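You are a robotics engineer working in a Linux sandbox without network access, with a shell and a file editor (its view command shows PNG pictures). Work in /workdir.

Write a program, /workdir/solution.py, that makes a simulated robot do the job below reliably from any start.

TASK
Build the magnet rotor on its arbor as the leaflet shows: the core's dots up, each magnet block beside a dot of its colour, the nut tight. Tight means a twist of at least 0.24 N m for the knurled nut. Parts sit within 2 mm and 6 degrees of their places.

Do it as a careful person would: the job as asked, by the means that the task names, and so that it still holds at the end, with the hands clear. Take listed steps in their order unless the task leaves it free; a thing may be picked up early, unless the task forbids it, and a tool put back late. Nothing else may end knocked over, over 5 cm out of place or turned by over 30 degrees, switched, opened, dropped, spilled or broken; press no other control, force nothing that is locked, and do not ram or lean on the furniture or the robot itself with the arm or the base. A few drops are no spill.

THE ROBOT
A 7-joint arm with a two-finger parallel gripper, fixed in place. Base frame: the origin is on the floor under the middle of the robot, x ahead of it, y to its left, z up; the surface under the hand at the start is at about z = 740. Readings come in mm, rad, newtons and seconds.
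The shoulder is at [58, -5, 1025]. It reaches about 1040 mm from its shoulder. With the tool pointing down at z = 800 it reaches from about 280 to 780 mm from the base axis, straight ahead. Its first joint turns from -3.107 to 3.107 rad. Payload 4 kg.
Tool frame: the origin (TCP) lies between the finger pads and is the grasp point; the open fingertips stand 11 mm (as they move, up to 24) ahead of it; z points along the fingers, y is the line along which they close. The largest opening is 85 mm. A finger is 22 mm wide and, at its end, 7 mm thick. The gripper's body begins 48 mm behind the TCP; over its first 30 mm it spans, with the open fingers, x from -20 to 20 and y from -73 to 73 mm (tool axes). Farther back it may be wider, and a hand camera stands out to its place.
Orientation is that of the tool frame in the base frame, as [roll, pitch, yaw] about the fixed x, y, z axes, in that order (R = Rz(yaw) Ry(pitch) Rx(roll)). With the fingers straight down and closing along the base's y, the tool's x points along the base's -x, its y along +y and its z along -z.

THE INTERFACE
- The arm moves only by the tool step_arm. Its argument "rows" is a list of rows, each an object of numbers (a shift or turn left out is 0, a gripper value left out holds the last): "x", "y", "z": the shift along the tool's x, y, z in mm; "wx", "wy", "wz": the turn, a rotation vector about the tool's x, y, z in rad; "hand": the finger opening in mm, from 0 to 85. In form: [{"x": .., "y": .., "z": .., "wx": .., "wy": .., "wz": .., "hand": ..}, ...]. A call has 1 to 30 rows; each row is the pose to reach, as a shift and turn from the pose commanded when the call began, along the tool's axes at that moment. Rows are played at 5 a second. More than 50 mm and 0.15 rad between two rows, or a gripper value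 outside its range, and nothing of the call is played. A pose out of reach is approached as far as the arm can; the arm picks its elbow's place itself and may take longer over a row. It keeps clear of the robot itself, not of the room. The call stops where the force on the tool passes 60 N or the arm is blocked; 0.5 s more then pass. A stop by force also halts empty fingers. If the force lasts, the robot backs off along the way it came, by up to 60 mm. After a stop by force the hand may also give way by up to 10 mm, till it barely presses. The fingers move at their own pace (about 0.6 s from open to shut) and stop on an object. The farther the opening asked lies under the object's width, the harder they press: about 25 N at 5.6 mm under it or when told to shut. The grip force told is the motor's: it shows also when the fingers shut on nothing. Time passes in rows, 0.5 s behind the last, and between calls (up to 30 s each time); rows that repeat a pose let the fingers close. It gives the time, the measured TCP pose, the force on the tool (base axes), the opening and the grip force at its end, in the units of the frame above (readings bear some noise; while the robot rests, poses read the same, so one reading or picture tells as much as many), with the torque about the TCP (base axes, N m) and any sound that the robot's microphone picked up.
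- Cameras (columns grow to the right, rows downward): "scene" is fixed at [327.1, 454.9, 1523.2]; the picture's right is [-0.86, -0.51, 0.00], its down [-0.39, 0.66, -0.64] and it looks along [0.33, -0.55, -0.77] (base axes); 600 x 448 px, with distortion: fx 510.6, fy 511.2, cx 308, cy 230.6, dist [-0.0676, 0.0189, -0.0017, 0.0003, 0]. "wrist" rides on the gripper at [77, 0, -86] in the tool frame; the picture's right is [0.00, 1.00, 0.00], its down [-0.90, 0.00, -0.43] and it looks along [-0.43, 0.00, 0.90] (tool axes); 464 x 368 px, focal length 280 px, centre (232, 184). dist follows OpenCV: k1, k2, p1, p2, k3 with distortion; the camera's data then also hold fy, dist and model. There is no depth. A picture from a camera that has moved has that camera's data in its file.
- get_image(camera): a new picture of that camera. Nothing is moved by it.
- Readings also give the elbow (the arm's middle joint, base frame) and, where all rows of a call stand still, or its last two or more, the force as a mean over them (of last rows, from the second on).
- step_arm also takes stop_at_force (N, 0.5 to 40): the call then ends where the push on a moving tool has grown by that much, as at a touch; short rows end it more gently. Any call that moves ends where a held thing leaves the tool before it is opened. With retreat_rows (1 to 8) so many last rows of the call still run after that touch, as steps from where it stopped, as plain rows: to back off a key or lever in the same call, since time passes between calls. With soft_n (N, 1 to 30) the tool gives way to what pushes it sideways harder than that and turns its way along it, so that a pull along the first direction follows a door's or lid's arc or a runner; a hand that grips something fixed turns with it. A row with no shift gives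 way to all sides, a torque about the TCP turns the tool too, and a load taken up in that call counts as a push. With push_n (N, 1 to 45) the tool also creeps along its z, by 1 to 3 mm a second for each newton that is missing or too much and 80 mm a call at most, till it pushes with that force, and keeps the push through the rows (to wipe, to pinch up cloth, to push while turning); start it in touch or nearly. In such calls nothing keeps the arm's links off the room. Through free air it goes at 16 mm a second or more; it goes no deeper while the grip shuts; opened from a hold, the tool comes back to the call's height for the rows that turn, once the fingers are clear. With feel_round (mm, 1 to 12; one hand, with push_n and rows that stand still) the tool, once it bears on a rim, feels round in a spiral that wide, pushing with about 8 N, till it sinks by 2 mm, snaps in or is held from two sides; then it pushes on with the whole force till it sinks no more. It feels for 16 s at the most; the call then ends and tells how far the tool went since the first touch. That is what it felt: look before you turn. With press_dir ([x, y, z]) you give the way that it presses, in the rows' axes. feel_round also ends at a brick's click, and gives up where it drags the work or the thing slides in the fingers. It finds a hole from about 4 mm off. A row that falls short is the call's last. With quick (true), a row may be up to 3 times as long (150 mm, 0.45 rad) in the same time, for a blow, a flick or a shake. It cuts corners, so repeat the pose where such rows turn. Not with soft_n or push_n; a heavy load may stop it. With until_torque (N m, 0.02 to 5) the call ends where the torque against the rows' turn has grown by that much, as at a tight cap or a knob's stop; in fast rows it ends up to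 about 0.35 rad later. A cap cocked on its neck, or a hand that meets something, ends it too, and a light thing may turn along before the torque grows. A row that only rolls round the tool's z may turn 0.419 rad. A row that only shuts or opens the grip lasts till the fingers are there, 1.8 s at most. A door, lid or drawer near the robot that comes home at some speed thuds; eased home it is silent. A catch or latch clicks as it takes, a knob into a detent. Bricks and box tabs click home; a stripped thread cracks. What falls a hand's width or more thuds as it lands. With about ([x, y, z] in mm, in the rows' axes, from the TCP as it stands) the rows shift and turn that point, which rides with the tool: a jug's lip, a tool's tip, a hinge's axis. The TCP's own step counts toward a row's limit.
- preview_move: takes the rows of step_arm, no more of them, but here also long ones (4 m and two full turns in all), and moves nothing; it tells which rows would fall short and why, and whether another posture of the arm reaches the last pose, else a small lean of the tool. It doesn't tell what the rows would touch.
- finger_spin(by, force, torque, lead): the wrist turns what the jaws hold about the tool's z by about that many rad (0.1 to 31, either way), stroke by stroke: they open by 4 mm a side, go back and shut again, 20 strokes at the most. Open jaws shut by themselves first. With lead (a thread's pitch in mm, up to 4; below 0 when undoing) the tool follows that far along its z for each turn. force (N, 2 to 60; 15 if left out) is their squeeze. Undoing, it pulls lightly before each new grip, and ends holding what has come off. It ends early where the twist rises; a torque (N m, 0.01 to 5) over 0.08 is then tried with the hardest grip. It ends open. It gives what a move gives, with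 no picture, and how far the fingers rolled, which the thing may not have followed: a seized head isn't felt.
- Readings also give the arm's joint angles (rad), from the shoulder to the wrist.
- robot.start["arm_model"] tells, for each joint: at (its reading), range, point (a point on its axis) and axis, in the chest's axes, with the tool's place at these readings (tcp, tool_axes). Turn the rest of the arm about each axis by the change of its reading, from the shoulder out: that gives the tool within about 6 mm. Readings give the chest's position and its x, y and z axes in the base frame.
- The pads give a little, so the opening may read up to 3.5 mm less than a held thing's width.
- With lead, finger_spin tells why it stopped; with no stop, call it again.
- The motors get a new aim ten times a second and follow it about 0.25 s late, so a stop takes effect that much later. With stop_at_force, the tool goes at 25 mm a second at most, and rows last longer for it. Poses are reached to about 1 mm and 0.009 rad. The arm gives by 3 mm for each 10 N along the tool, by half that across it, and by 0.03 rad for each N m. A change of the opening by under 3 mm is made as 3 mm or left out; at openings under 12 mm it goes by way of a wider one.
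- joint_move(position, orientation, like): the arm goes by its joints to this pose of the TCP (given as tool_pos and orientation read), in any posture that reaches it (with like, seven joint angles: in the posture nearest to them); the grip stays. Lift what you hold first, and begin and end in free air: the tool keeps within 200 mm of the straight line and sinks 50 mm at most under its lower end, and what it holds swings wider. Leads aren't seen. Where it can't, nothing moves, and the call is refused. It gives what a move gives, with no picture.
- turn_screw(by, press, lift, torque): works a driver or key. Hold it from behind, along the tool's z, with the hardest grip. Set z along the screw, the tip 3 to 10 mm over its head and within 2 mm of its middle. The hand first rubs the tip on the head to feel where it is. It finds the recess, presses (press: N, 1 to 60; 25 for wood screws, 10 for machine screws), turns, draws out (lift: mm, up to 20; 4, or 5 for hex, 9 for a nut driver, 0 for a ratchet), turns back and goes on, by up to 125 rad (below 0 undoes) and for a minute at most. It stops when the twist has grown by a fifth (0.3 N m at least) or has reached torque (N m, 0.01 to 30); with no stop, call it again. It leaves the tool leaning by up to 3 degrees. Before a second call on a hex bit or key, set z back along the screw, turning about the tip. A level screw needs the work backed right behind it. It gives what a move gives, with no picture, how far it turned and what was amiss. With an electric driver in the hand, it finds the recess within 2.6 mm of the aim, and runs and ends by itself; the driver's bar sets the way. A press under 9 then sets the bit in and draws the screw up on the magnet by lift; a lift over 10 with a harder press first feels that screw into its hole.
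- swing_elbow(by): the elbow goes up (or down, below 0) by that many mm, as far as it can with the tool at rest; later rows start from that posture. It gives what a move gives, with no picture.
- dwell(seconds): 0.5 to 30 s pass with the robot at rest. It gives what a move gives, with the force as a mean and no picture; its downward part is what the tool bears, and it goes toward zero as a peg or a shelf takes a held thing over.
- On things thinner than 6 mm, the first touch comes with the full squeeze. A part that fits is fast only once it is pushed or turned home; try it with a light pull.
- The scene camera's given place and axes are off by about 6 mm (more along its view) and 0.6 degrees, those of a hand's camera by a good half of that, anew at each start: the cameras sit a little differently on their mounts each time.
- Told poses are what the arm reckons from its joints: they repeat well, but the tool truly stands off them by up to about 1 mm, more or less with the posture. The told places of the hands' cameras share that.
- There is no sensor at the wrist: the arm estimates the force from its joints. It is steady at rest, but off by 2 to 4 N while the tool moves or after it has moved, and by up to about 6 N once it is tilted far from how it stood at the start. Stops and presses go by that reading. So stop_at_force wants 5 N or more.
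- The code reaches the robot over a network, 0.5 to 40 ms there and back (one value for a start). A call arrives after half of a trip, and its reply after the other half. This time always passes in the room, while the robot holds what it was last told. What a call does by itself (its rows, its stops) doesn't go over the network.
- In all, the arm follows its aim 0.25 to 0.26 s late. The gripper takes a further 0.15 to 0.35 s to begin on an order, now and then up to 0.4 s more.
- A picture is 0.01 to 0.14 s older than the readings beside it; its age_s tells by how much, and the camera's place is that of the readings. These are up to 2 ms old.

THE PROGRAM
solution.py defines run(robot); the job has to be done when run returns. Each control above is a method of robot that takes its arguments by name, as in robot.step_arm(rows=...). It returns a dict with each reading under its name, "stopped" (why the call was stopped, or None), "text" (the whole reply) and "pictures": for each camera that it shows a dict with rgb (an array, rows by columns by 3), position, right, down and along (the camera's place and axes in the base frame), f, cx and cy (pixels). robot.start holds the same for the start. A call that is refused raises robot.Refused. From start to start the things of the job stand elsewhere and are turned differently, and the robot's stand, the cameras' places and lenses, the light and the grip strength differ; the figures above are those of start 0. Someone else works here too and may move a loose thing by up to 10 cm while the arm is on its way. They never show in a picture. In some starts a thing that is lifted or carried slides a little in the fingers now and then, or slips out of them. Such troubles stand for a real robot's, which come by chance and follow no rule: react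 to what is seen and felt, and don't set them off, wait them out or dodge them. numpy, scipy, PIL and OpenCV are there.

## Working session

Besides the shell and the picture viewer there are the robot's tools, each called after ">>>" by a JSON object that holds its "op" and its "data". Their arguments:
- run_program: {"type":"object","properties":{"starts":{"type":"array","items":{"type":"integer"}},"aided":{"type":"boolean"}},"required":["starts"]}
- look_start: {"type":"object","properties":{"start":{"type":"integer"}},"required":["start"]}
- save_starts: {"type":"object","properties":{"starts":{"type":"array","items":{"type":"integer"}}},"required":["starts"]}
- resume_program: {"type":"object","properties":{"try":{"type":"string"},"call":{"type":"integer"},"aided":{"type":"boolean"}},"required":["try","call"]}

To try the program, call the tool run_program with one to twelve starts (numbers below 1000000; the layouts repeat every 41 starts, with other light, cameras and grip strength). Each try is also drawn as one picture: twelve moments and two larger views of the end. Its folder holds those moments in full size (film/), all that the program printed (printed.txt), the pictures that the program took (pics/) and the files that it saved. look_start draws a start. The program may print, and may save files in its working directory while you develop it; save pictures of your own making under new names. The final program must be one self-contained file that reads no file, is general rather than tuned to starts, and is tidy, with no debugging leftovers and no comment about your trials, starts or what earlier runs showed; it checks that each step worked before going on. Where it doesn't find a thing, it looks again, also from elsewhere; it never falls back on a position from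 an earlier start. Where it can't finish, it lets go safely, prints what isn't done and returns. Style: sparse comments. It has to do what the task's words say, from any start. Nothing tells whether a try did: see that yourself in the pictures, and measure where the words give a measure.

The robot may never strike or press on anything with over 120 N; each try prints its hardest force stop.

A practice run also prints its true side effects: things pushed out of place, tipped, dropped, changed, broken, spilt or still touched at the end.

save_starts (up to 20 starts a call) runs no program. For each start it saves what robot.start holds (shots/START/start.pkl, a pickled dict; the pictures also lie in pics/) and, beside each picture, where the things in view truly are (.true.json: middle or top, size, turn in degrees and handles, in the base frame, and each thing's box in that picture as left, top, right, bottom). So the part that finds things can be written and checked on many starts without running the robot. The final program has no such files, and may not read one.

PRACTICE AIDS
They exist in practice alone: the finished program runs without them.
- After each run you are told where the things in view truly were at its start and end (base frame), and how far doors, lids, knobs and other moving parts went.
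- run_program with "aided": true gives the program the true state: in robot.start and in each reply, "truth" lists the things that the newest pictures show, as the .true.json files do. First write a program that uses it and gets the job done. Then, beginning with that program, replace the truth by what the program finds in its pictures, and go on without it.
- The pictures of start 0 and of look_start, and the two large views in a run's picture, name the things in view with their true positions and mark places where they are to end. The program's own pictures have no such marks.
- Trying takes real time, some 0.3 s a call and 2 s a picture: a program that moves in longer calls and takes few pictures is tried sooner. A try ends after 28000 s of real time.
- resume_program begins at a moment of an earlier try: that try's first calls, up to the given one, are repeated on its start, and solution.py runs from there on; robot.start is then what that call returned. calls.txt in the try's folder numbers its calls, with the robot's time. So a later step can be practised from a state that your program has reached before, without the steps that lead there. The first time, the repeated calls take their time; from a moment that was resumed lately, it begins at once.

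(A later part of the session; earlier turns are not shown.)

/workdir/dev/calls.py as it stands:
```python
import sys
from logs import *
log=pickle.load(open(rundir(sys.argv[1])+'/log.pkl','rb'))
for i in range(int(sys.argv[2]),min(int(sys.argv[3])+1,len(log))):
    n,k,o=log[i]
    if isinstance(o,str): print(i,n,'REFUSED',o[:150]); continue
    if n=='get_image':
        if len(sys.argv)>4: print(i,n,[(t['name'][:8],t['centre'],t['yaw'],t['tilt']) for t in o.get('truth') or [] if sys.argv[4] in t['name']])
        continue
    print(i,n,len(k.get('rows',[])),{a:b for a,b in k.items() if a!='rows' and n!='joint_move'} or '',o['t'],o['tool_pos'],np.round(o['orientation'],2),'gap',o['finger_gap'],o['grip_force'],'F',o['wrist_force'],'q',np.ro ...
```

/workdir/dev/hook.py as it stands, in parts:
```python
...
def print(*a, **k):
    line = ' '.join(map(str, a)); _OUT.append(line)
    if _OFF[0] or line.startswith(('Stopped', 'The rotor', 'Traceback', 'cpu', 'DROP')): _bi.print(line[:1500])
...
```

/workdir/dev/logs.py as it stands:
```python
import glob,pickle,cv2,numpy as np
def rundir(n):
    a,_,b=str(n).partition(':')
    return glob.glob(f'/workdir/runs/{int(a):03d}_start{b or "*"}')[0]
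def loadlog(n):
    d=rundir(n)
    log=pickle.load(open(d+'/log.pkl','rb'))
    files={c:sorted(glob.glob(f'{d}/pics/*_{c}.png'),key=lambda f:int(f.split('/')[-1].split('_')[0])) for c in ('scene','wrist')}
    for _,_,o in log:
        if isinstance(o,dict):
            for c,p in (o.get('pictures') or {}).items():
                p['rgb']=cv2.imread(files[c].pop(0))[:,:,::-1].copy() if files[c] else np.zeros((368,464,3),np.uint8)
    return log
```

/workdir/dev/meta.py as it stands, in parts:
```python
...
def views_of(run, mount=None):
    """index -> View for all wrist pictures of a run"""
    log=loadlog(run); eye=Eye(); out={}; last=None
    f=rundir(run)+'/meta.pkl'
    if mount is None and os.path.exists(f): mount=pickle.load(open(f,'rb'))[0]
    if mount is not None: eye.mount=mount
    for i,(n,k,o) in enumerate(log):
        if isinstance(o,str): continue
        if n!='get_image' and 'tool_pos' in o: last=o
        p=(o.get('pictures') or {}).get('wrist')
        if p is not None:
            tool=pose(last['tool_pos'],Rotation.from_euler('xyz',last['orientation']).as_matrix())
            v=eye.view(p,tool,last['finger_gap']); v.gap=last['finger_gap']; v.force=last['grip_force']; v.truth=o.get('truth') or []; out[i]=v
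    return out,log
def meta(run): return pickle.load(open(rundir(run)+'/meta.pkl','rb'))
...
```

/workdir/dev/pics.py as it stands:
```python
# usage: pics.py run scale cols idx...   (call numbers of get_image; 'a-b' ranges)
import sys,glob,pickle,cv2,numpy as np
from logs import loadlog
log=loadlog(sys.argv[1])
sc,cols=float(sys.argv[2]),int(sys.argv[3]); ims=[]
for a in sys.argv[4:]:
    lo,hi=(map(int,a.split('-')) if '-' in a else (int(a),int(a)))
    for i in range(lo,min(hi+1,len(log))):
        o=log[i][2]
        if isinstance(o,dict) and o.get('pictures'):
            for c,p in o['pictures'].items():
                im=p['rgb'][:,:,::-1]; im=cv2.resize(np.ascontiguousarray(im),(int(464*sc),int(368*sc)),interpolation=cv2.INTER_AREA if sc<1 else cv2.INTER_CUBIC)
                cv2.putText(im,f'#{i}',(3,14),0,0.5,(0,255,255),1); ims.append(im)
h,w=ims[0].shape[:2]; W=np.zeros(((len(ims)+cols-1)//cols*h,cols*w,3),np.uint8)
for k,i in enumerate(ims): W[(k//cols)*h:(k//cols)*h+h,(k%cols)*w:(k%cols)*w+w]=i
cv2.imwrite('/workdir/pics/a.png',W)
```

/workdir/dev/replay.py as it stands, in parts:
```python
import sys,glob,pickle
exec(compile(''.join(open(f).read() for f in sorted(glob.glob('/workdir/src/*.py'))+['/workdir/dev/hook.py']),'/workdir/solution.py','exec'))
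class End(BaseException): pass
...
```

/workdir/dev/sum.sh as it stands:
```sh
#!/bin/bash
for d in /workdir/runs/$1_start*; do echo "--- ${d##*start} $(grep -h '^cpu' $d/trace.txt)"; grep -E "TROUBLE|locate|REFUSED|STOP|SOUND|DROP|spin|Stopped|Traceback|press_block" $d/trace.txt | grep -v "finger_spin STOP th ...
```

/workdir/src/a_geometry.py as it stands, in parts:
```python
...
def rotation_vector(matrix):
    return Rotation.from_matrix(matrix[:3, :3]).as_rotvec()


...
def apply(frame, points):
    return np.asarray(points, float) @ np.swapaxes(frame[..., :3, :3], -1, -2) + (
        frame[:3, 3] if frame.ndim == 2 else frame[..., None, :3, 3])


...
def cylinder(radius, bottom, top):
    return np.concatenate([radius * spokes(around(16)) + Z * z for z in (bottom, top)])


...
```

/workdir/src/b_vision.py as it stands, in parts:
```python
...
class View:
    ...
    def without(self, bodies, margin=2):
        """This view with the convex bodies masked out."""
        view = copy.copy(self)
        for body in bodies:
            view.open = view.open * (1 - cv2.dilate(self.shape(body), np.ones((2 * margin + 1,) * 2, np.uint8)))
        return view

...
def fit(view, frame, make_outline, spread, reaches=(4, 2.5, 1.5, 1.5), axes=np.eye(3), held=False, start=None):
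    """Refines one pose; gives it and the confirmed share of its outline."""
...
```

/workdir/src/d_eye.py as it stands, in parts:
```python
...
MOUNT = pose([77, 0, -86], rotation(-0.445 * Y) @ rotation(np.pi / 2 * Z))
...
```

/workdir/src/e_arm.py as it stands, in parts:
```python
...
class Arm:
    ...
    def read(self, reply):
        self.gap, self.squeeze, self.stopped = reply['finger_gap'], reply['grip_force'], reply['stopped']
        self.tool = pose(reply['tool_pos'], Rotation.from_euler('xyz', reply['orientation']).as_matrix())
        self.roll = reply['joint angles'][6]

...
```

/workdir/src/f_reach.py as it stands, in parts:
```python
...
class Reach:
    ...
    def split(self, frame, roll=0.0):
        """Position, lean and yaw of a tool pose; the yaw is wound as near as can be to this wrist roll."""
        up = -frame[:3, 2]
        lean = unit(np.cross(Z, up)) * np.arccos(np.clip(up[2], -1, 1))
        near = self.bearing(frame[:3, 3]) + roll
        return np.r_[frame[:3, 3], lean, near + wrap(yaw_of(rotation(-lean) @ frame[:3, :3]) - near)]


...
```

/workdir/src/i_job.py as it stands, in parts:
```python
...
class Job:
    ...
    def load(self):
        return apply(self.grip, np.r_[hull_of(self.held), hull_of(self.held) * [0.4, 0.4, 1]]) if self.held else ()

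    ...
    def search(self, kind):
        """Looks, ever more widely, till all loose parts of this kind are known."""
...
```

View /workdir/pics/a.png

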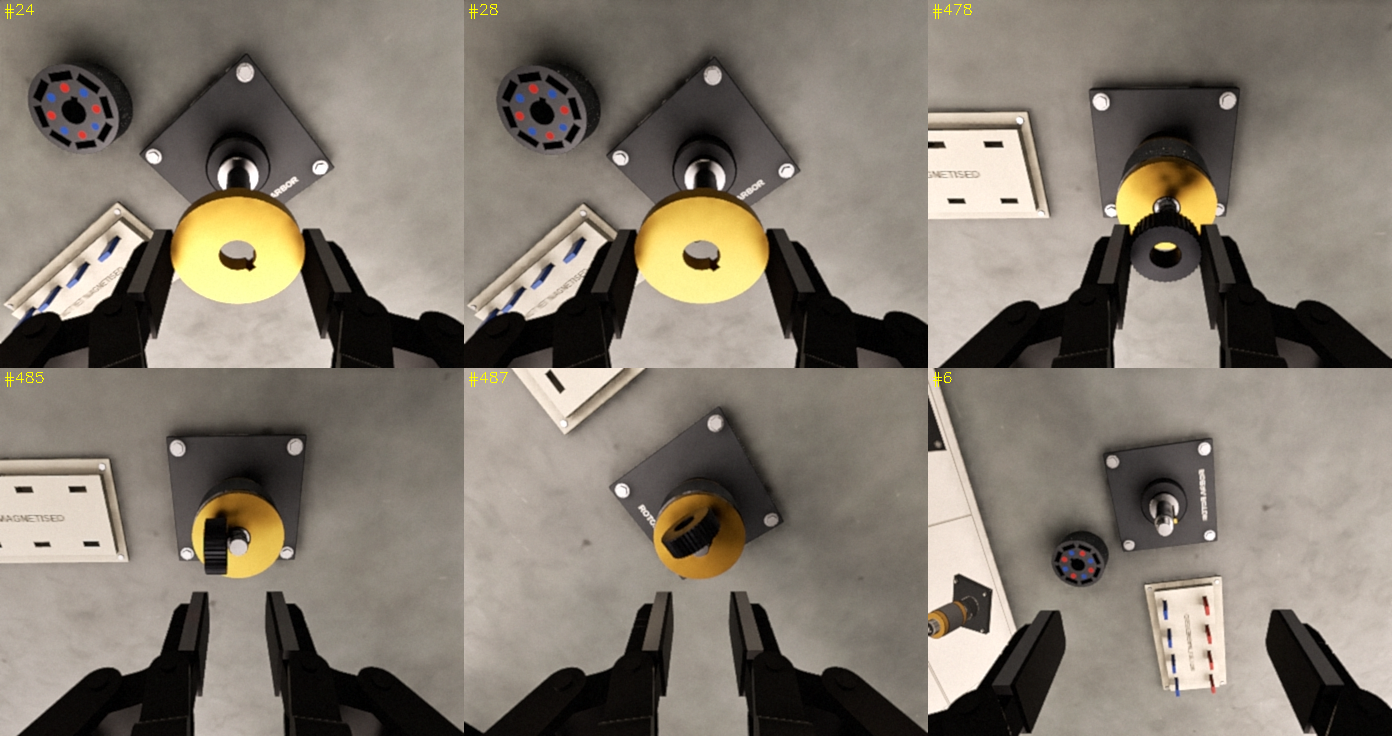

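```bash
cd /workdir/dev && cat > /tmp/t2.py <<'E'
import sys; sys.path.insert(0,'/workdir/dev')
from meta import *
import re
for d in sorted(glob.glob('/workdir/runs/019_*')+glob.glob('/workdir/runs/020_*')+glob.glob('/workdir/runs/018_*')):
    run=d.split('/')[-1].replace('_start',':')
    if not os.path.exists(d+'/meta.pkl'): continue
    mount,plate=meta(run)
    V,log=views_of(run)
    txt=open(d+'/trace.txt').read()
    true=np.round(plate[:2,3]/10)*10
    ks=[int(k) for k in re.findall(r'#(\d+) \S+ measure_held',txt)]
    out=[]
    for k in [ks[0],ks[-1]]:
        v=V[k]; v=v.without([apply(plate,cylinder(32,10,135))])
        fr,sh=fit(v,plate,plate_outline,[3,3,0.01,0,0,0.01],(4,3,2,1.5))
        out.append(f'{fr[:2,3]-plate[:2,3]} {sh:.2f}')
    seats=[]
    for k,val in re.findall(r'#(\d+) \S+ feel  -> (\S+)',txt):
        k=int(k); o=log[k][2]
        if 2<float(val)<5 and norm(np.array(o['tool_pos'][:2])-plate[:2,3])<4: seats.append(np.array(o['tool_pos'][:2])-plate[:2,3])
    print(run,'err',plate[:3,3]-np.r_[true,740],'mount',mount[:3,3]-MOUNT[:3,3],np.degrees(rotation_vector(mount@inv(MOUNT))),'refit',*out,'seat',np.mean(seats,0) if seats else None)
E
python3 /tmp/t2.py
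```

```text
018:24 err [-0.15  0.49 -0.36] mount [-3.66  2.5   2.16] [ 0.   -0.38  0.05] refit [ 0.01 -0.15] 1.00 [ 0.25 -0.01] 1.00 seat [ 0.52 -0.19]
018:26 err [-0.77 -0.91 -0.29] mount [-6.6   4.07  3.41] [-0.02 -0.15 -0.04] refit [ 0.06 -0.06] 1.00 [ 0.07 -0.06] 1.00 seat [ 0.54 -0.03]
018:27 err [ 0.47 -0.16  1.29] mount [ 2.47  0.05 -1.5 ] [-0.47  0.06 -0.37] refit [0.05 0.26] 0.88 [-0.1  -0.26] 1.00 seat [ 0.06 -0.01]
018:28 err [ 0.06  0.6  -0.35] mount [-3.46 -0.94  1.84] [-0.07  0.04  0.05] refit [-0.59  0.22] 1.00 [-0.04  0.03] 1.00 seat [ 0.48 -0.03]
018:29 err [-0.22 -0.06  0.06] mount [-0.94 -2.13  0.35] [-0.11 -0.21  0.31] refit [0.24 0.03] 0.95 [ 0.27 -0.2 ] 0.98 seat [ 0.32 -0.21]
018:30 err [-0.33  0.2  -0.26] mount [-0.48 -0.89 -4.16] [-0.02 -0.18 -0.55] refit [-0.02 -0.14] 0.92 [-0.12 -0.44] 1.00 seat [-0.22 -0.05]
018:31 err [-0.22  0.17 -0.  ] mount [2.11 3.2  1.56] [-0.17 -0.08  0.21] refit [ 0.14 -0.04] 0.88 [0.2  0.33] 1.00 seat [ 0.26 -0.  ]
018:32 err [0.16 0.33 0.24] mount [ 1.98  3.3  -0.4 ] [ 0.1  -0.22 -0.26] refit [-0.03 -0.26] 1.00 [-0.07  0.04] 1.00 seat [0.14 0.11]
018:37 err [ 0.24 -0.2  -0.01] mount [-3.45 -2.35  2.68] [ 0.05 -0.31  0.39] refit [-0.49  0.06] 0.98 [-0.3   0.03] 1.00 seat [-0.1  0.3]
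018:38 err [-0.19  0.14 -0.48] mount [-2.1  -3.79  1.9 ] [-0.11  0.01  0.09] refit [ 0.02 -0.13] 1.00 [-0.01 -0.17] 1.00 seat [0.19 0.16]
019:33 err [ 0.   -0.32 -0.28] mount [-0.15  1.66  1.47] [-0.07 -0.39 -0.06] refit [-0.3 -0. ] 0.97 [-0.36 -0.09] 1.00 seat [0.2  0.05]
019:34 err [-0.11  0.25 -0.1 ] mount [ 1.28  0.18 -8.07] [-0.38 -0.31  0.04] refit [ 0.26 -0.1 ] 1.00 [-0.16  0.04] 1.00 seat [ 0.34 -0.22]
019:35 err [-0.28  0.23 -0.33] mount [ 0.65 -0.06 -0.46] [-0.15 -0.09  0.03] refit [-0.12  0.26] 1.00 [0.02 0.34] 1.00 seat [-0.05  0.1 ]
019:36 err [ 0.01 -0.19  0.13] mount [-0.1   1.62  6.5 ] [-0.18  0.31 -0.2 ] refit [-0.17  0.02] 1.00 [-0.18 -0.02] 1.00 seat [ 0.05 -0.15]
019:39 err [-0.36 -0.75 -0.04] mount [ 0.58 -0.97 -8.63] [-0.21 -0.22  0.04] refit [0.27 0.21] 1.00 [-0.08  0.15] 1.00 seat [0.1  0.15]
020:1000 err [-0.11 -0.17 -0.45] mount [-0.05  0.28  7.6 ] [-0.35 -0.11 -0.34] refit [-0.21  0.14] 0.98 [0.03 0.2 ] 1.00 seat [ 0.41 -0.13]
020:1001 err [ 0.17 -1.31 -0.71] mount [ 2.01 -0.31 -6.74] [ 0.08 -0.25  0.25] refit [-0.27  0.22] 1.00 [-0.5   0.32] 1.00 seat [0.23 0.66]
020:1002 err [0.21 0.12 0.33] mount [2.71 0.1  0.66] [-0.16  0.1  -0.29] refit [0.03 0.08] 1.00 [-0.08  0.19] 1.00 seat [ 0.39 -0.02]
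020:1003 err [ 0.98 -0.59  0.63] mount [ 0.41  1.47 -6.17] [-0.38 -0.   -0.23] refit [-0.57 -0.07] 1.00 [-0.33  0.07] 1.00 seat [0.02 0.06]
020:1004 err [ 0.14 -0.28  0.07] mount [ 0.73 -0.92 -4.19] [-0.08  0.13  0.02] refit [-0.16  0.3 ] 1.00 [-0.16  0.34] 1.00 seat [0.26 0.14]
020:1005 err [ 0.8  -0.93 -0.1 ] mount [ 1.33  2.34 -3.69] [-0.54 -0.08  0.04] refit [0.02 0.04] 0.98 [-0.01  0.15] 1.00 seat [0.05 0.28]
020:1006 err [ 0.05 -0.24  0.15] mount [-1.84  2.3  -6.48] [ 0.16 -0.08 -0.33] refit [-0.01  0.1 ] 1.00 [-0.15 -0.04] 0.98 seat [0.22 0.14]
020:1007 err [ 0.34 -0.1   0.34] mount [ 0.84 -1.3   2.09] [-0.28 -0.65 -0.12] refit [-0.07 -0.08] 0.98 [-0.22 -0.06] 1.00 seat [ 0.2  -0.03]
020:1008 err [0.67 0.34 0.54] mount [-0.58  1.23  0.24] [-0.41  0.24  0.06] refit [0.   0.11] 0.92 [0.09 0.24] 1.00 seat [0.43 0.06]
020:1009 err [ 1.02 -1.98  0.82] mount [ 0.78 -1.16  5.54] [ 0.24 -0.09  0.43] refit [-0.5   0.79] 0.98 [-0.5   0.62] 1.00 seat [-0.92  0.68]
020:1010 err [-0.01 -0.07  0.66] mount [ 0.2   0.53 -1.58] [-0.02 -0.14 -0.24] refit [ 0.   -0.01] 1.00 [ 0.24 -0.15] 1.00 seat [ 0.25 -0.19]
020:1011 err [-0.12  0.2  -0.19] mount [0.9  0.92 2.15] [-0.14 -0.3   0.29] refit [0.14 0.22] 0.86 [ 0.28 -0.05] 1.00 seat [ 0.12 -0.3 ]
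```

```bash
cd /workdir/dev && for d in ../runs/01[789]_* ../runs/020_*; do grep -B3 -m1 " spin 6 " $d/trace.txt | grep feel | awk '{printf "%s ", $NF}'; done; echo; cat > /tmp/t3.py <<'E'
import sys,pickle; sys.path.insert(0,'/workdir/dev')
import numpy as np,re
log=pickle.load(open('/workdir/runs/020_start1002/log.pkl','rb'))
print(log[189][2].keys())
print('grip',log[187][2]['grip_force'])
t=0
for i,(n,k,o) in enumerate(log):
    if n=='finger_spin' and i<260 or i>300 and n=='finger_spin':
        print(i,k['by'],k['torque'],round(o['t']-log[i-1][2]['t']),'|',re.sub(r'\s+',' ',o['text'].split('tool_pos')[0])[:260])
E
python3 /tmp/t3.py
```

```text
6.54 11.29 7.51 11.81 6.14 8.89 7.00 7.14 9.66 7.25 6.54 7.82 6.64 9.35 6.04 5.97 7.91 7.68 7.28 9.69 9.07 6.63 6.20 5.92 8.24 5.74 10.26 10.35 9.42 6.55 5.68 8.14 11.18 9.98 6.61 
dict_keys(['stopped', 'text', 'taken', 'truth', 'pictures'])
grip 22.2
192 6 0.29 23 | t: 308.6 
194 25 0.29 62 | t: 371.8 
196 25 0.29 62 | t: 434.8 
198 25 0.29 73 | t: 508.9 
200 4 0.45 11 | t: 520.4 
202 2 0.29 42 | t: 563.8 
204 25 0.29 74 | t: 638.9 
206 25 0.29 12 | t: 652.3 
208 4 0.45 22 | t: 675.4 
210 2 0.29 27 | t: 703.4 
212 25 0.29 65 | t: 769.1 
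214 25 0.29 77 | t: 847.1 
222 25 0.29 55 | t: 911.4 
224 4 0.45 22 | t: 934.0 
226 2 0.29 34 | t: 968.9 
228 25 0.29 22 | t: 992.3 
230 4 0.45 22 | t: 1015.0 
232 2 0.29 10 | t: 1025.9 
234 25 0.29 14 | t: 1040.6 
236 4 0.45 31 | t: 1072.8 
238 2 0.29 26 | t: 1099.8 
240 25 0.29 61 | t: 1161.4 
242 25 0.29 64 | t: 1226.1 
244 4 0.45 22 | t: 1249.3 
246 2 0.29 35 | t: 1284.8 
248 25 0.29 23 | t: 1308.4 
250 4 0.45 22 | t: 1331.3 
252 2 0.29 10 | t: 1342.2 
254 25 0.29 49 | t: 1392.3 
256 4 0.45 22 | t: 1415.3 
258 2 0.29 36 | t: 1451.7 
302 2 0.29 34 | t: 2122.6 
304 25 0.29 49 | t: 2172.2 
306 4 0.45 23 | t: 2196.0 
308 2 0.29 35 | t: 2232.4 
310 25 0.29 26 | t: 2259.6 
312 4 0.45 21 | t: 2281.7 
314 2 0.29 15 | t: 2297.3 
```

```bash
cd /workdir/dev && cat > /tmp/t3.py <<'E'
import sys,pickle,glob; sys.path.insert(0,'/workdir/dev')
import numpy as np,re
log=pickle.load(open('/workdir/runs/020_start1002/log.pkl','rb'))
print(log[202][2]['text']); print({k:v for k,v in log[202][2].items() if k not in ('text','truth','pictures')})
for i,(n,k,o) in enumerate(log):
    if n=='finger_spin' and (i<236 or i>308):
        print(i,k['by'],k['torque'],round(o['t']-log[i-1][2]['t']),'|',[ (a,b) for a,b in o.items() if a not in log[i-1][2]], o['stopped'])
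print()
for d in sorted(glob.glob('/workdir/runs/01[789]_*')+glob.glob('/workdir/runs/020_*')):
    log=pickle.load(open(d+'/log.pkl','rb'))
    sp=[(i,k,o) for i,(n,k,o) in enumerate(log) if n=='finger_spin']
    if not sp: continue
    g=max(o['grip_force'] for n,k,o in log if isinstance(o,dict) and 'grip_force' in o and n=='step_arm')
    f=lambda o: 'none' if not o['stopped'] else (re.search(r'at about (\S+)',o['stopped']) or [0,'TQ' if 'torque' in o['stopped'] else o['stopped'][:20]])[1]
    print(d.split('/')[-1],g,' '.join(f"{k['by']}/{k['torque']}:{f(o)}" for i,k,o in sp[3:9]))
E
python3 /tmp/t3.py
```

```text
t: 563.8
tool_pos: [640.5, 50.4, 854.4]
orientation: [3.14, 0.0, -2.744]
wrist_force: [-0.9, 0.5, -0.4]
mean force: [-0.74, 0.39, -0.22]
moment: [-0.01, -0.07, -0.11]
finger_gap: 48.0
grip_force: 0.0
joint angles: [0.417, 0.883, 0.675, 1.271, -0.552, 1.173, -2.456]
elbow: [362.2, 126.0, 1289.0]
chest position: [0.0, -0.1, 1024.8]
chest axes: [[1.0, 0.0, 0.0], [0.0, 1.0, 0.0], [0.0, 0.0, 1.0]]
fingers rolled: 2.007
strokes: 4
{'stopped': None, 't': 563.8, 'tool_pos': [640.5, 50.4, 854.4], 'orientation': [3.14, 0.0, -2.744], 'wrist_force': [-0.9, 0.5, -0.4], 'mean force': [-0.74, 0.39, -0.22], 'moment': [-0.01, -0.07, -0.11], 'finger_gap': 48.0, 'grip_force': 0.0, 'joint angles': [0.417, 0.883, 0.675, 1.271, -0.552, 1.173, -2.456], 'elbow': [362.2, 126.0, 1289.0], 'chest position': [0.0, -0.1, 1024.8], 'chest axes': [[1.0, 0.0, 0.0], [0.0, 1.0, 0.0], [0.0, 0.0, 1.0]], 'fingers rolled': 2.007, 'strokes': 4}
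192 6 0.29 23 | [('mean force', [-0.52, -0.25, 0.38]), ('fingers rolled', 6.004), ('strokes', 3)] None
194 25 0.29 62 | [('mean force', [0.18, -1.05, 1.31]), ('fingers rolled', 13.09), ('strokes', 5)] None
196 25 0.29 62 | [('mean force', [-0.6, -0.3, 0.85]), ('fingers rolled', 12.566), ('strokes', 5)] None
198 25 0.29 73 | [('mean force', [0.72, 0.11, -0.3]), ('fingers rolled', 8.221), ('strokes', 7)] the twist at the wrist rose to the torque asked for
200 4 0.45 11 | [('mean force', [0.22, -1.46, 0.85]), ('fingers rolled', 3.997), ('strokes', 2)] None
202 2 0.29 42 | [('mean force', [-0.74, 0.39, -0.22]), ('fingers rolled', 2.007), ('strokes', 4)] None
204 25 0.29 74 | [('mean force', [-1.09, 0.57, 0.83]), ('fingers rolled', 5.707), ('strokes', 9)] None
206 25 0.29 12 | [('mean force', [0.32, -0.59, 0.98]), ('fingers rolled', 0.035), ('strokes', 2)] the twist at the wrist rose to the torque asked for
208 4 0.45 22 | [('mean force', [0.45, -1.86, 0.37]), ('fingers rolled', 3.997), ('strokes', 3)] None
210 2 0.29 27 | [('mean force', [-0.81, 0.61, 1.95]), ('fingers rolled', 2.007), ('strokes', 4)] None
212 25 0.29 65 | [('mean force', [-0.78, -0.77, 0.81]), ('fingers rolled', 10.315), ('strokes', 6)] None
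214 25 0.29 77 | [('mean force', [1.48, -0.61, 0.84]), ('fingers rolled', 7.959), ('strokes', 8)] None
222 25 0.29 55 | [('mean force', [-1.59, -0.16, 0.56]), ('fingers rolled', 6.842), ('strokes', 7)] the twist at the wrist rose to the torque asked for
224 4 0.45 22 | [('mean force', [0.09, 0.08, 2.23]), ('fingers rolled', 3.997), ('strokes', 3)] None
226 2 0.29 34 | [('mean force', [0.53, -1.61, 0.76]), ('fingers rolled', 2.007), ('strokes', 4)] None
228 25 0.29 22 | [('mean force', [0.8, 0.82, 0.36]), ('fingers rolled', 0.192), ('strokes', 2)] the twist at the wrist rose to the torque asked for
230 4 0.45 22 | [('mean force', [0.33, -0.84, 0.04]), ('fingers rolled', 3.997), ('strokes', 3)] None
232 2 0.29 10 | [('mean force', [-0.37, -0.95, -0.33]), ('fingers rolled', 2.007), ('strokes', 2)] None
234 25 0.29 14 | [('mean force', [-0.05, -0.43, 0.37]), ('fingers rolled', 0.017), ('strokes', 2)] the twist at the wrist rose to the torque asked for
310 25 0.29 26 | [('mean force', [-0.49, 0.59, 1.68]), ('fingers rolled', 1.396), ('strokes', 3)] the twist at the wrist rose to the torque asked for
312 4 0.45 21 | [('mean force', [1.48, -0.59, 0.55]), ('fingers rolled', 3.997), ('strokes', 3)] None
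314 2 0.29 15 | [('mean force', [1.41, -1.9, -0.22]), ('fingers rolled', 0.681), ('strokes', 2)] the twist at the wrist rose to the torque asked for

017_start15 34.5 25/0.45:TQ
017_start16 44.5 25/0.45:TQ
017_start17 38.5 25/0.45:TQ
017_start18 44.5 25/0.45:none 25/0.45:TQ
017_start20 20.6 25/0.45:0.37
017_start21 35.4 25/0.45:TQ
017_start22 30.6 25/0.45:TQ
017_start23 26.4 25/0.45:none 25/0.45:none 25/0.45:none 25/0.45:TQ
017_start6 27.3 25/0.45:none 25/0.45:none 25/0.45:TQ
018_start24 28.6 25/0.29:TQ 4/0.45:none 2/0.29:TQ
018_start27 27.6 25/0.29:TQ 4/0.45:none 2/0.29:TQ
018_start28 31.3 25/0.29:TQ 4/0.45:none 2/0.29:TQ
018_start29 27.6 25/0.29:TQ 4/0.45:none 2/0.29:TQ
018_start30 40.7 25/0.29:TQ 4/0.45:TQ
018_start31 30.5 25/0.29:TQ 4/0.45:TQ
018_start32 37.3 25/0.29:TQ 4/0.45:TQ
018_start37 31.5 25/0.29:TQ 4/0.45:none 2/0.29:TQ
018_start38 42.4 25/0.29:TQ 4/0.45:TQ
019_start33 37.5 25/0.29:TQ 4/0.45:none 2/0.29:TQ
019_start34 37.6 25/0.29:TQ 4/0.45:TQ
019_start35 42.6 25/0.29:TQ 4/0.45:TQ
019_start36 26.3 25/0.29:TQ 4/0.45:none 2/0.29:TQ
019_start39 25.4 25/0.29:TQ 4/0.45:none 2/0.29:TQ
020_start1000 30.4 25/0.29:TQ 4/0.45:none 2/0.29:TQ
020_start1001 44.5 25/0.29:TQ 4/0.45:TQ
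020_start1002 22.5 25/0.29:TQ 4/0.45:none 2/0.29:none 25/0.29:none 25/0.29:TQ 4/0.45:none
020_start1003 34.2 25/0.29:TQ 4/0.45:none 2/0.29:TQ
020_start1004 28.5 25/0.29:TQ 4/0.45:none 2/0.29:TQ
020_start1005 34.8 25/0.29:TQ 4/0.45:TQ
020_start1006 41.4 25/0.29:TQ 4/0.45:TQ
020_start1007 35.5 25/0.29:TQ 4/0.45:TQ
020_start1008 32.5 25/0.29:TQ 4/0.45:TQ
020_start1009 34.7 
020_start1010 41.4 25/0.29:TQ 4/0.45:TQ
020_start1011 33.5 25/0.29:TQ 4/0.45:TQ
```

```bash
cd /workdir && awk '/^ +#147 /,/#365 /' runs/020_start1006/trace.txt | grep -v "hint\|note\|inspect\|lose" | cut -c1-175 | head -60; cd dev;  python3 pics.py 20:1006 0.75 4 152 154 156 158 161 164 177 180 193 196 317 319
```

```text
   #147 step_arm STOP stopped in row 6: the held thing left the tool; the commanded pose is now the measured one [646.1, 258.8, 811.0] 0.0
   #159 242s locate  -> <[637.1 324.4 755.8] y-48.7 t87.9>
   #159 242s choose blue -> stage2 blue<[637.1 324.4 755.8] y-48.7 t87.9> grasp<[636.2 326.6 779.6] y20.6 t5.7> w14.0 [-0.03  0.09  1.  ]
   #161 251s confirm  -> <[637.  324.4 755.7] y-47.8 t87.8>
   #161 251s remeasure  -> <[637.  324.4 755.7] y-47.8 t87.8>
   #163 253s feel  -> -0.22
   #164 253s confirm  -> <[637.4 324.4 755.5] y-47.6 t87.8>
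   #164 253s remeasure  -> <[637.4 324.4 755.5] y-47.6 t87.8>
   #167 257s take  -> False
   #175 269s locate  -> <[639.7 318.8 755.8] y-53.4 t88.1>
   #175 269s choose blue -> stage2 blue<[639.7 318.8 755.8] y-53.4 t88.1> grasp<[639.2 321.7 780.8] y21.2 t8.8> w14.0 [-0.04  0.11  0.99]
   #177 279s confirm  -> <[639.7 318.9 755.7] y-52.8 t88.0>
   #177 279s remeasure  -> <[639.7 318.9 755.7] y-52.8 t88.0>
   #179 282s feel  -> -0.10
   #180 282s confirm  -> <[639.8 319.  755.5] y-51.0 t87.9>
   #180 282s remeasure  -> <[639.8 319.  755.5] y-51.0 t87.9>
   #183 286s take  -> False
   #191 298s locate  -> <[646.1 305.3 755.6] y-42.1 t89.3>
   #191 298s choose blue -> stage2 blue<[646.1 305.3 755.6] y-42.1 t89.3> grasp<[644.4 307.2 779.8] y41.3 t6.1> w14.0 [-0.07  0.08  0.99]
   #193 306s confirm  -> <[646.  304.8 755.5] y-41.0 t89.2>
   #193 306s remeasure  -> <[646.  304.8 755.5] y-41.0 t89.2>
   #195 309s feel  -> 0.46
   #196 309s confirm  -> <[646.3 305.1 755.2] y-39.3 t89.1>
   #196 309s remeasure  -> <[646.3 305.1 755.2] y-39.3 t89.1>
   #199 313s take  -> False
   #207 325s locate  -> <[649.7 301.8 755.8] y-31.6 t88.6>
   #207 325s choose blue -> stage2 blue<[649.7 301.8 755.8] y-31.6 t88.6> grasp<[648.5 303.3 779.6] y41.8 t4.6> w14.0 [-0.05  0.06  1.  ]
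   #209 334s confirm  -> <[649.8 301.8 755.6] y-29.2 t88.5>
   #209 334s remeasure  -> <[649.8 301.8 755.6] y-29.2 t88.5>
   #211 336s feel  -> -0.21
   #212 336s confirm  -> <[650.  301.8 755.4] y-28.4 t88.4>
   #212 336s remeasure  -> <[650.  301.8 755.4] y-28.4 t88.4>
   #215 340s take  -> False
   #223 352s locate  -> <[645.7 306.5 755.7] y-29.9 t89.0>
   #223 352s choose blue -> stage2 blue<[645.7 306.5 755.7] y-29.9 t89.0> grasp<[644.9 307.4 779.5] y41.1 t2.8> w14.0 [-0.03  0.04  1.  ]
   #225 361s confirm  -> <[645.8 306.6 755.6] y-27.7 t88.9>
   #225 361s remeasure  -> <[645.8 306.6 755.6] y-27.7 t88.9>
   #227 364s feel  -> 0.38
   #228 364s confirm  -> <[645.8 306.4 755.3] y-25.2 t88.8>
   #228 364s remeasure  -> <[645.8 306.4 755.3] y-25.2 t88.8>
   #231 367s take  -> False
   #239 379s locate  -> <[641.  312.7 755.9] y-30.7 t88.9>
   #239 379s choose blue -> stage2 blue<[641.  312.7 755.9] y-30.7 t88.9> grasp<[640.2 313.7 779.7] y38.7 t3.0> w14.0 [-0.03  0.04  1.  ]
   #241 387s confirm  -> <[641.  312.7 755.8] y-28.2 t88.8>
   #241 387s remeasure  -> <[641.  312.7 755.8] y-28.2 t88.8>
   #243 390s feel  -> -0.33
   #244 390s confirm  -> <[641.1 312.7 755.4] y-24.4 t88.5>
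   #244 390s remeasure  -> <[641.1 312.7 755.4] y-24.4 t88.5>
   #247 394s take  -> False
   #255 405s locate  -> <[647.  306.3 756. ] y-33.7 t88.5>
   #255 405s choose blue -> stage2 blue<[647.  306.3 756. ] y-33.7 t88.5> grasp<[645.7 307.9 779.8] y39.9 t4.9> w14.0 [-0.06  0.07  1.  ]
   #257 414s confirm  -> <[647.2 306.5 755.8] y-31.8 t88.4>
   #257 414s remeasure  -> <[647.2 306.5 755.8] y-31.8 t88.4>
   #259 417s feel  -> -0.47
   #260 417s confirm  -> <[647.5 306.7 755.5] y-29.1 t88.2>
   #260 417s remeasure  -> <[647.5 306.7 755.5] y-29.1 t88.2>
   #263 421s take  -> False
   #271 433s locate  -> <[645.6 308.6 755.6] y-22.4 t88.1>
   #271 433s choose blue -> stage2 blue<[645.6 308.6 755.6] y-22.4 t88.1> grasp<[644.7 309.7 779.2] y38.5 t3.3> w14.0 [-0.04  0.05  1.  ]
   #273 442s confirm  -> <[645.9 308.7 755.5] y-20.5 t88.0>
```

View /workdir/pics/a.png

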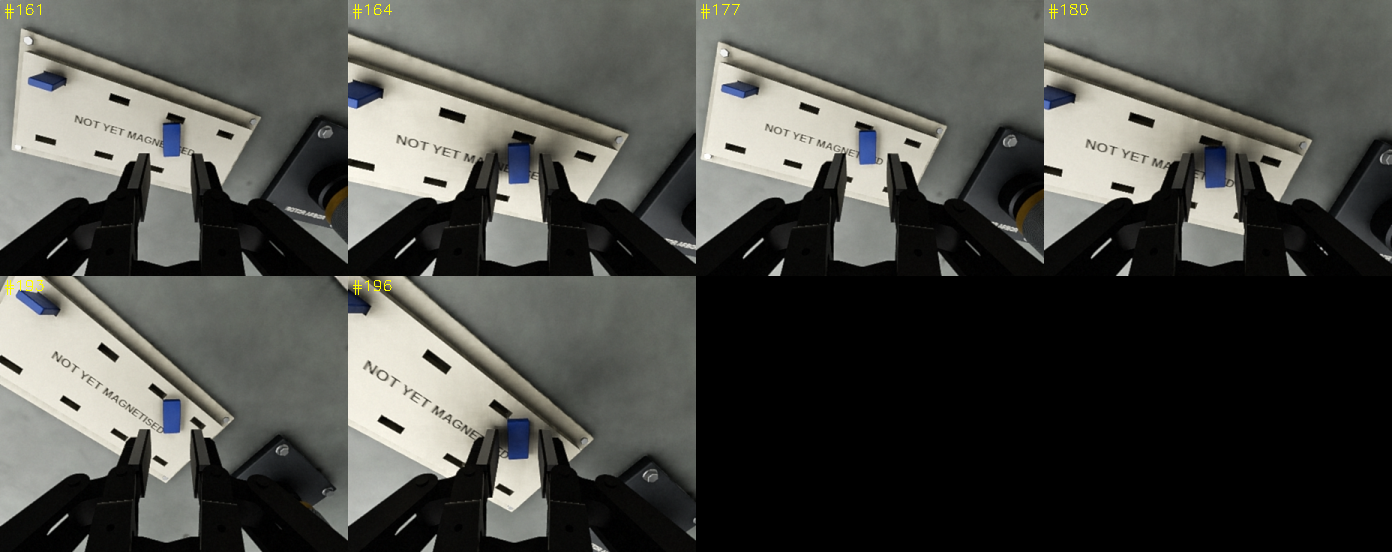

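```bash
cd /workdir/dev && python3 calls.py 20:1006 160 168 | cut -c1-150; python3 calls.py 20:1006 179 184 | cut -c1-150;python3 calls.py 20:1006 195 199 | cut -c1-150; python3 - <<'E'
import pickle
log=pickle.load(open('/workdir/runs/020_start1006/log.pkl','rb'))
for i in (158,161,164,174,180,196,319,346):
    for t in log[i][2].get('truth') or []:
        if 'block' in str(t.get('name',t)) : 
            print(i,{k:v for k,v in t.items() if k not in('box','name')})
E
awk '/#320 /,/#372 /' ../runs/020_start1006/trace.txt | grep -v "hint\|note\|inspect\|lose" | cut -c1-175 | head -40
```

```text
160 step_arm 15  250.6 [634.9, 330.2, 815.5] [3.04 0.   0.36] gap 26.4 0.1 F [-0.7, 2.8, 0.5] q [ 0.6  1.1  0.   0.8  0.1  1.3 -0.2] 
162 step_arm 2  251.5 [635.6, 328.4, 803.5] [3.04 0.   0.36] gap 26.4 0.1 F [1.3, 0.6, 0.8] q [ 0.6  1.1  0.   0.8  0.1  1.2 -0.2] 
163 step_arm 6 {'stop_at_force': 9} 253.2 [635.7, 326.4, 779.2] [ 3.05 -0.    0.36] gap 26.4 0.0 F [0.2, 0.7, 2.5] q [ 0.6  1.1  0.   0.9  0.1  1.2 -0
165 step_arm 1  254.5 [636.1, 326.9, 780.7] [ 3.05 -0.    0.36] gap 0.0 31.0 F [1.7, 1.5, 3.3] q [ 0.6  1.1  0.   0.9  0.1  1.2 -0.2] 
166 step_arm 1  255.8 [636.1, 326.3, 779.3] [ 3.05 -0.    0.36] gap 26.0 0.1 F [-0.1, -0.9, -1.1] q [ 0.6  1.1  0.   0.9  0.1  1.2 -0.2] 
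167 step_arm 5  257.3 [634.8, 329.7, 813.2] [ 3.05 -0.    0.36] gap 26.0 0.0 F [-0.3, 0.4, 0.4] q [ 0.6  1.1  0.   0.8  0.1  1.2 -0.2] 
168 step_arm 16  261.1 [637.7, 324.6, 850.1] [-3.14 -0.   -1.24] gap 85.2 0.0 F [3.3, -0.1, 2.2] q [ 0.6  1.   0.3  0.8 -0.3  1.3 -1.6] 
179 step_arm 6 {'stop_at_force': 9} 282.3 [639.1, 322.2, 780.5] [ 3.03 -0.1   0.37] gap 26.4 0.0 F [1.1, -0.1, -0.7] q [ 0.6  1.   0.1  1.   0.1  1.  
181 step_arm 1  283.4 [639.0, 322.1, 780.6] [ 3.03 -0.1   0.36] gap 0.0 29.9 F [-2.1, 0.0, 2.8] q [ 0.6  1.   0.1  1.   0.1  1.  -0.2] 
182 step_arm 1  284.9 [639.0, 322.1, 780.6] [ 3.03 -0.1   0.36] gap 26.0 0.0 F [-1.9, 0.3, 2.6] q [ 0.6  1.   0.1  1.   0.1  1.  -0.2] 
183 step_arm 5  286.4 [638.0, 325.6, 814.8] [ 3.03 -0.1   0.36] gap 26.0 0.1 F [0.5, 0.1, -1.2] q [ 0.6  1.   0.1  1.   0.1  1.1 -0.2] 
184 step_arm 16  290.2 [639.9, 318.6, 850.3] [-3.14  0.   -1.25] gap 85.2 0.0 F [0.0, 0.6, -0.2] q [ 0.6  1.   0.3  0.8 -0.3  1.3 -1.6] 
195 step_arm 6 {'stop_at_force': 9} 309.1 [644.5, 306.8, 780.1] [3.03 0.   0.73] gap 25.6 0.1 F [0.7, 1.8, 0.3] q [0.5 1.1 0.  0.9 0.1 1.1 0.1] 
197 step_arm 1  310.4 [644.6, 307.2, 780.8] [ 3.04 -0.    0.73] gap 0.0 33.4 F [0.5, 1.0, 5.4] q [0.5 1.1 0.  0.9 0.1 1.1 0.1] 
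198 step_arm 1  311.7 [644.5, 307.1, 779.8] [3.04 0.   0.73] gap 26.0 0.1 F [0.7, -1.7, 0.9] q [0.5 1.1 0.  0.9 0.1 1.1 0.1] 
199 step_arm 5  313.2 [642.1, 310.1, 814.2] [ 3.04 -0.    0.73] gap 26.0 0.0 F [0.5, 1.5, 1.2] q [0.5 1.  0.  0.9 0.1 1.2 0.1] 
158 {'centre': [632.0, 171.0, 803.0], 'size': [5.0, 14.0, 30.0], 'yaw': -69.0, 'tilt': 0, 'foot_top_z': [788.0, 818.0]}
158 {'centre': [655.0, 418.0, 759.0], 'size': [5.0, 14.0, 30.0], 'yaw': 0.0, 'tilt': 0, 'foot_top_z': [744.0, 774.0]}
158 {'centre': [648.0, 129.0, 803.0], 'size': [5.0, 14.0, 30.0], 'yaw': -69.0, 'tilt': 0, 'foot_top_z': [788.0, 818.0]}
158 {'centre': [637.0, 325.0, 754.0], 'size': [5.0, 14.0, 30.0], 'yaw': -107.0, 'tilt': 90, 'foot_top_z': [752.0, 757.0]}
158 {'centre': [619.0, 142.0, 803.0], 'size': [5.0, 14.0, 30.0], 'yaw': 21.0, 'tilt': 0, 'foot_top_z': [788.0, 818.0]}
158 {'centre': [619.0, 159.0, 803.0], 'size': [5.0, 14.0, 30.0], 'yaw': -24.0, 'tilt': 0, 'foot_top_z': [788.0, 818.0]}
158 {'centre': [661.0, 158.0, 803.0], 'size': [5.0, 14.0, 30.0], 'yaw': 20.0, 'tilt': 0, 'foot_top_z': [788.0, 818.0]}
158 {'centre': [660.0, 141.0, 803.0], 'size': [5.0, 14.0, 30.0], 'yaw': -24.0, 'tilt': 0, 'foot_top_z': [788.0, 818.0]}
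161 {'centre': [632.0, 171.0, 803.0], 'size': [5.0, 14.0, 30.0], 'yaw': -69.0, 'tilt': 0, 'foot_top_z': [788.0, 818.0]}
161 {'centre': [655.0, 418.0, 759.0], 'size': [5.0, 14.0, 30.0], 'yaw': 0.0, 'tilt': 0, 'foot_top_z': [744.0, 774.0]}
161 {'centre': [648.0, 129.0, 803.0], 'size': [5.0, 14.0, 30.0], 'yaw': -69.0, 'tilt': 0, 'foot_top_z': [788.0, 818.0]}
161 {'centre': [637.0, 325.0, 754.0], 'size': [5.0, 14.0, 30.0], 'yaw': -107.0, 'tilt': 90, 'foot_top_z': [752.0, 757.0]}
161 {'centre': [619.0, 142.0, 803.0], 'size': [5.0, 14.0, 30.0], 'yaw': 21.0, 'tilt': 0, 'foot_top_z': [788.0, 818.0]}
161 {'centre': [619.0, 159.0, 803.0], 'size': [5.0, 14.0, 30.0], 'yaw': -24.0, 'tilt': 0, 'foot_top_z': [788.0, 818.0]}
161 {'centre': [661.0, 158.0, 803.0], 'size': [5.0, 14.0, 30.0], 'yaw': 20.0, 'tilt': 0, 'foot_top_z': [788.0, 818.0]}
161 {'centre': [660.0, 141.0, 803.0], 'size': [5.0, 14.0, 30.0], 'yaw': -24.0, 'tilt': 0, 'foot_top_z': [788.0, 818.0]}
164 {'centre': [632.0, 171.0, 803.0], 'size': [5.0, 14.0, 30.0], 'yaw': -69.0, 'tilt': 0, 'foot_top_z': [788.0, 818.0]}
164 {'centre': [655.0, 418.0, 759.0], 'size': [5.0, 14.0, 30.0], 'yaw': 0.0, 'tilt': 0, 'foot_top_z': [744.0, 774.0]}
164 {'centre': [648.0, 129.0, 803.0], 'size': [5.0, 14.0, 30.0], 'yaw': -69.0, 'tilt': 0, 'foot_top_z': [788.0, 818.0]}
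164 {'centre': [637.0, 325.0, 754.0], 'size': [5.0, 14.0, 30.0], 'yaw': -107.0, 'tilt': 90, 'foot_top_z': [752.0, 757.0]}
164 {'centre': [619.0, 142.0, 803.0], 'size': [5.0, 14.0, 30.0], 'yaw': 21.0, 'tilt': 0, 'foot_top_z': [788.0, 818.0]}
164 {'centre': [619.0, 159.0, 803.0], 'size': [5.0, 14.0, 30.0], 'yaw': -24.0, 'tilt': 0, 'foot_top_z': [788.0, 818.0]}
164 {'centre': [661.0, 158.0, 803.0], 'size': [5.0, 14.0, 30.0], 'yaw': 20.0, 'tilt': 0, 'foot_top_z': [788.0, 818.0]}
164 {'centre': [660.0, 141.0, 803.0], 'size': [5.0, 14.0, 30.0], 'yaw': -24.0, 'tilt': 0, 'foot_top_z': [788.0, 818.0]}
174 {'centre': [632.0, 171.0, 803.0], 'size': [5.0, 14.0, 30.0], 'yaw': -69.0, 'tilt': 0, 'foot_top_z': [788.0, 818.0]}
174 {'centre': [655.0, 418.0, 759.0], 'size': [5.0, 14.0, 30.0], 'yaw': 0.0, 'tilt': 0, 'foot_top_z': [744.0, 774.0]}
174 {'centre': [648.0, 129.0, 803.0], 'size': [5.0, 14.0, 30.0], 'yaw': -69.0, 'tilt': 0, 'foot_top_z': [788.0, 818.0]}
174 {'centre': [640.0, 319.0, 754.0], 'size': [5.0, 14.0, 30.0], 'yaw': -140.0, 'tilt': 90, 'foot_top_z': [752.0, 757.0]}
174 {'centre': [619.0, 142.0, 803.0], 'size': [5.0, 14.0, 30.0], 'yaw': 21.0, 'tilt': 0, 'foot_top_z': [788.0, 818.0]}
174 {'centre': [619.0, 159.0, 803.0], 'size': [5.0, 14.0, 30.0], 'yaw': -24.0, 'tilt': 0, 'foot_top_z': [788.0, 818.0]}
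174 {'centre': [661.0, 158.0, 803.0], 'size': [5.0, 14.0, 30.0], 'yaw': 20.0, 'tilt': 0, 'foot_top_z': [788.0, 818.0]}
174 {'centre': [660.0, 141.0, 803.0], 'size': [5.0, 14.0, 30.0], 'yaw': -24.0, 'tilt': 0, 'foot_top_z': [788.0, 818.0]}
180 {'centre': [632.0, 171.0, 803.0], 'size': [5.0, 14.0, 30.0], 'yaw': -69.0, 'tilt': 0, 'foot_top_z': [788.0, 818.0]}
180 {'centre': [655.0, 418.0, 759.0], 'size': [5.0, 14.0, 30.0], 'yaw': 0.0, 'tilt': 0, 'foot_top_z': [744.0, 774.0]}
180 {'centre': [648.0, 129.0, 803.0], 'size': [5.0, 14.0, 30.0], 'yaw': -69.0, 'tilt': 0, 'foot_top_z': [788.0, 818.0]}
180 {'centre': [640.0, 319.0, 754.0], 'size': [5.0, 14.0, 30.0], 'yaw': -140.0, 'tilt': 90, 'foot_top_z': [752.0, 757.0]}
180 {'centre': [619.0, 142.0, 803.0], 'size': [5.0, 14.0, 30.0], 'yaw': 21.0, 'tilt': 0, 'foot_top_z': [788.0, 818.0]}
180 {'centre': [619.0, 159.0, 803.0], 'size': [5.0, 14.0, 30.0], 'yaw': -24.0, 'tilt': 0, 'foot_top_z': [788.0, 818.0]}
180 {'centre': [661.0, 158.0, 803.0], 'size': [5.0, 14.0, 30.0], 'yaw': 20.0, 'tilt': 0, 'foot_top_z': [788.0, 818.0]}
180 {'centre': [660.0, 141.0, 803.0], 'size': [5.0, 14.0, 30.0], 'yaw': -24.0, 'tilt': 0, 'foot_top_z': [788.0, 818.0]}
196 {'centre': [632.0, 171.0, 803.0], 'size': [5.0, 14.0, 30.0], 'yaw': -69.0, 'tilt': 0, 'foot_top_z': [788.0, 818.0]}
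196 {'centre': [655.0, 418.0, 759.0], 'size': [5.0, 14.0, 30.0], 'yaw': 0.0, 'tilt': 0, 'foot_top_z': [744.0, 774.0]}
196 {'centre': [648.0, 129.0, 803.0], 'size': [5.0, 14.0, 30.0], 'yaw': -69.0, 'tilt': 0, 'foot_top_z': [788.0, 818.0]}
196 {'centre': [646.0, 305.0, 754.0], 'size': [5.0, 14.0, 30.0], 'yaw': -148.0, 'tilt': 90, 'foot_top_z': [752.0, 757.0]}
196 {'centre': [619.0, 142.0, 803.0], 'size': [5.0, 14.0, 30.0], 'yaw': 21.0, 'tilt': 0, 'foot_top_z': [788.0, 818.0]}
196 {'centre': [619.0, 159.0, 803.0], 'size': [5.0, 14.0, 30.0], 'yaw': -24.0, 'tilt': 0, 'foot_top_z': [788.0, 818.0]}
196 {'centre': [661.0, 158.0, 803.0], 'size': [5.0, 14.0, 30.0], 'yaw': 20.0, 'tilt': 0, 'foot_top_z': [788.0, 818.0]}
196 {'centre': [660.0, 141.0, 803.0], 'size': [5.0, 14.0, 30.0], 'yaw': -24.0, 'tilt': 0, 'foot_top_z': [788.0, 818.0]}
319 {'centre': [632.0, 171.0, 803.0], 'size': [5.0, 14.0, 30.0], 'yaw': -69.0, 'tilt': 0, 'foot_top_z': [788.0, 818.0]}
319 {'centre': [655.0, 418.0, 759.0], 'size': [5.0, 14.0, 30.0], 'yaw': 0.0, 'tilt': 0, 'foot_top_z': [744.0, 774.0]}
319 {'centre': [648.0, 129.0, 803.0], 'size': [5.0, 14.0, 30.0], 'yaw': -69.0, 'tilt': 0, 'foot_top_z': [788.0, 818.0]}
319 {'centre': [676.0, 282.0, 749.0], 'size': [5.0, 14.0, 30.0], 'yaw': 0.0, 'tilt': 71, 'foot_top_z': [740.0, 759.0]}
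319 {'centre': [619.0, 142.0, 803.0], 'size': [5.0, 14.0, 30.0], 'yaw': 21.0, 'tilt': 0, 'foot_top_z': [788.0, 818.0]}
319 {'centre': [619.0, 159.0, 803.0], 'size': [5.0, 14.0, 30.0], 'yaw': -24.0, 'tilt': 0, 'foot_top_z': [788.0, 818.0]}
319 {'centre': [661.0, 158.0, 803.0], 'size': [5.0, 14.0, 30.0], 'yaw': 20.0, 'tilt': 0, 'foot_top_z': [788.0, 818.0]}
319 {'centre': [660.0, 141.0, 803.0], 'size': [5.0, 14.0, 30.0], 'yaw': -24.0, 'tilt': 0, 'foot_top_z': [788.0, 818.0]}
346 {'centre': [632.0, 171.0, 803.0], 'size': [5.0, 14.0, 30.0], 'yaw': -69.0, 'tilt': 0, 'foot_top_z': [788.0, 818.0]}
346 {'centre': [649.0, 170.0, 803.0], 'size': [5.0, 14.0, 30.0], 'yaw': 66.0, 'tilt': 0, 'foot_top_z': [788.0, 818.0]}
346 {'centre': [648.0, 129.0, 803.0], 'size': [5.0, 14.0, 30.0], 'yaw': -69.0, 'tilt': 0, 'foot_top_z': [788.0, 818.0]}
346 {'centre': [676.0, 282.0, 749.0], 'size': [5.0, 14.0, 30.0], 'yaw': 0.0, 'tilt': 71, 'foot_top_z': [740.0, 759.0]}
346 {'centre': [619.0, 142.0, 803.0], 'size': [5.0, 14.0, 30.0], 'yaw': 21.0, 'tilt': 0, 'foot_top_z': [788.0, 818.0]}
346 {'centre': [619.0, 159.0, 803.0], 'size': [5.0, 14.0, 30.0], 'yaw': -24.0, 'tilt': 0, 'foot_top_z': [788.0, 818.0]}
346 {'centre': [661.0, 158.0, 803.0], 'size': [5.0, 14.0, 30.0], 'yaw': 20.0, 'tilt': 0, 'foot_top_z': [788.0, 818.0]}
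346 {'centre': [660.0, 141.0, 803.0], 'size': [5.0, 14.0, 30.0], 'yaw': -24.0, 'tilt': 0, 'foot_top_z': [788.0, 818.0]}
   #320 516s locate  -> <[675.8 281.9 747.1] y-135.3 t73.2>
   #320 516s choose blue -> stage0 blue<[654.8 417.4 759.1] y0.2 t0.0> grasp<[652.9 417.4 789.6] y0.2 t4.6> w14.0 
   #322 523s remeasure  -> <[654.8 417.5 759.1] y0.2 t0.0>
   #324 526s feel  -> 0.31
   #325 526s remeasure  -> <[654.9 417.4 759.1] y0.2 t0.1>
   #327 528s take  -> True
   #329 532s measure_held  -> <[-0.4 -0.1 30.8] y-0.1 t3.9>
   #329 532s measure_grip  -> <[-0.5 -0.1 30.8] y-0.0 t4.3>
   #331 537s feel  -> 0.23
   #335 540s block_level  -> None
   #335 540s block_level  -> -0.50
   #335 540s is_in blue 63.00 -> True
== #335 540s build blue 63.00
!! #335 540s choose blue TROUBLE the fingers cannot get at the blue block
   #337 542s block_level  -> None
   #339 544s block_level  -> None
   #339 544s is_in blue 63.00 -> False
   #347 555s locate  -> <[676.  281.8 748.6] y12.1 t72.3>
   #347 555s choose blue -> stage1 blue<[676.  281.8 748.6] y12.1 t72.3> grasp<[672.6 268.1 777.1] y41.8 t26.4> w14.0 [ 0.17 -0.16  0.97]
   #349 563s confirm  -> <[675.7 282.1 748.6] y12.3 t72.3>
   #349 563s remeasure  -> <[675.7 282.1 748.6] y12.3 t72.3>
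   #351 566s feel  -> -0.21
   #352 566s confirm  -> <[675.9 281.5 748.5] y11.6 t72.3>
   #352 566s remeasure  -> <[675.9 281.5 748.5] y11.6 t72.3>
   #354 568s take  -> True
== #354 568s lay_down 
   #354 568s plan_rest  -> <[500.  249.8 755.2] y-90.0 t0.0>
   route <[674.6 266.4 792.7] y42.0 t26.4> <[500.  225.7 791.5] y-90.0 t48.9> top 848.0 len 233.0
   #356 577s feel  -> 23.98
   #358 580s choose blue -> stage0 blue<[500.  249.8 755.2] y-90.0 t0.0> grasp<[500.  249.8 784.9] y90.0 t0.0> w14.0 
   #361 588s remeasure  -> <[501.  248.6 755.2] y-91.7 t0.1>
   #363 590s feel  -> -0.65
   #364 590s remeasure  -> <[500.7 248.6 755.1] y-91.8 t0.1>
   #366 593s take  -> True
   #368 596s measure_held  -> <[ 0.5 -0.2 29.1] y180.0 t0.1>
   #368 596s measure_grip  -> <[ 0.3 -0.1 29.1] y180.0 t0.0>
   #370 601s feel  -> -0.44
   #374 605s block_level  -> -0.50
   #374 605s is_in blue 63.00 -> True
== #374 605s build ring 82.00
```

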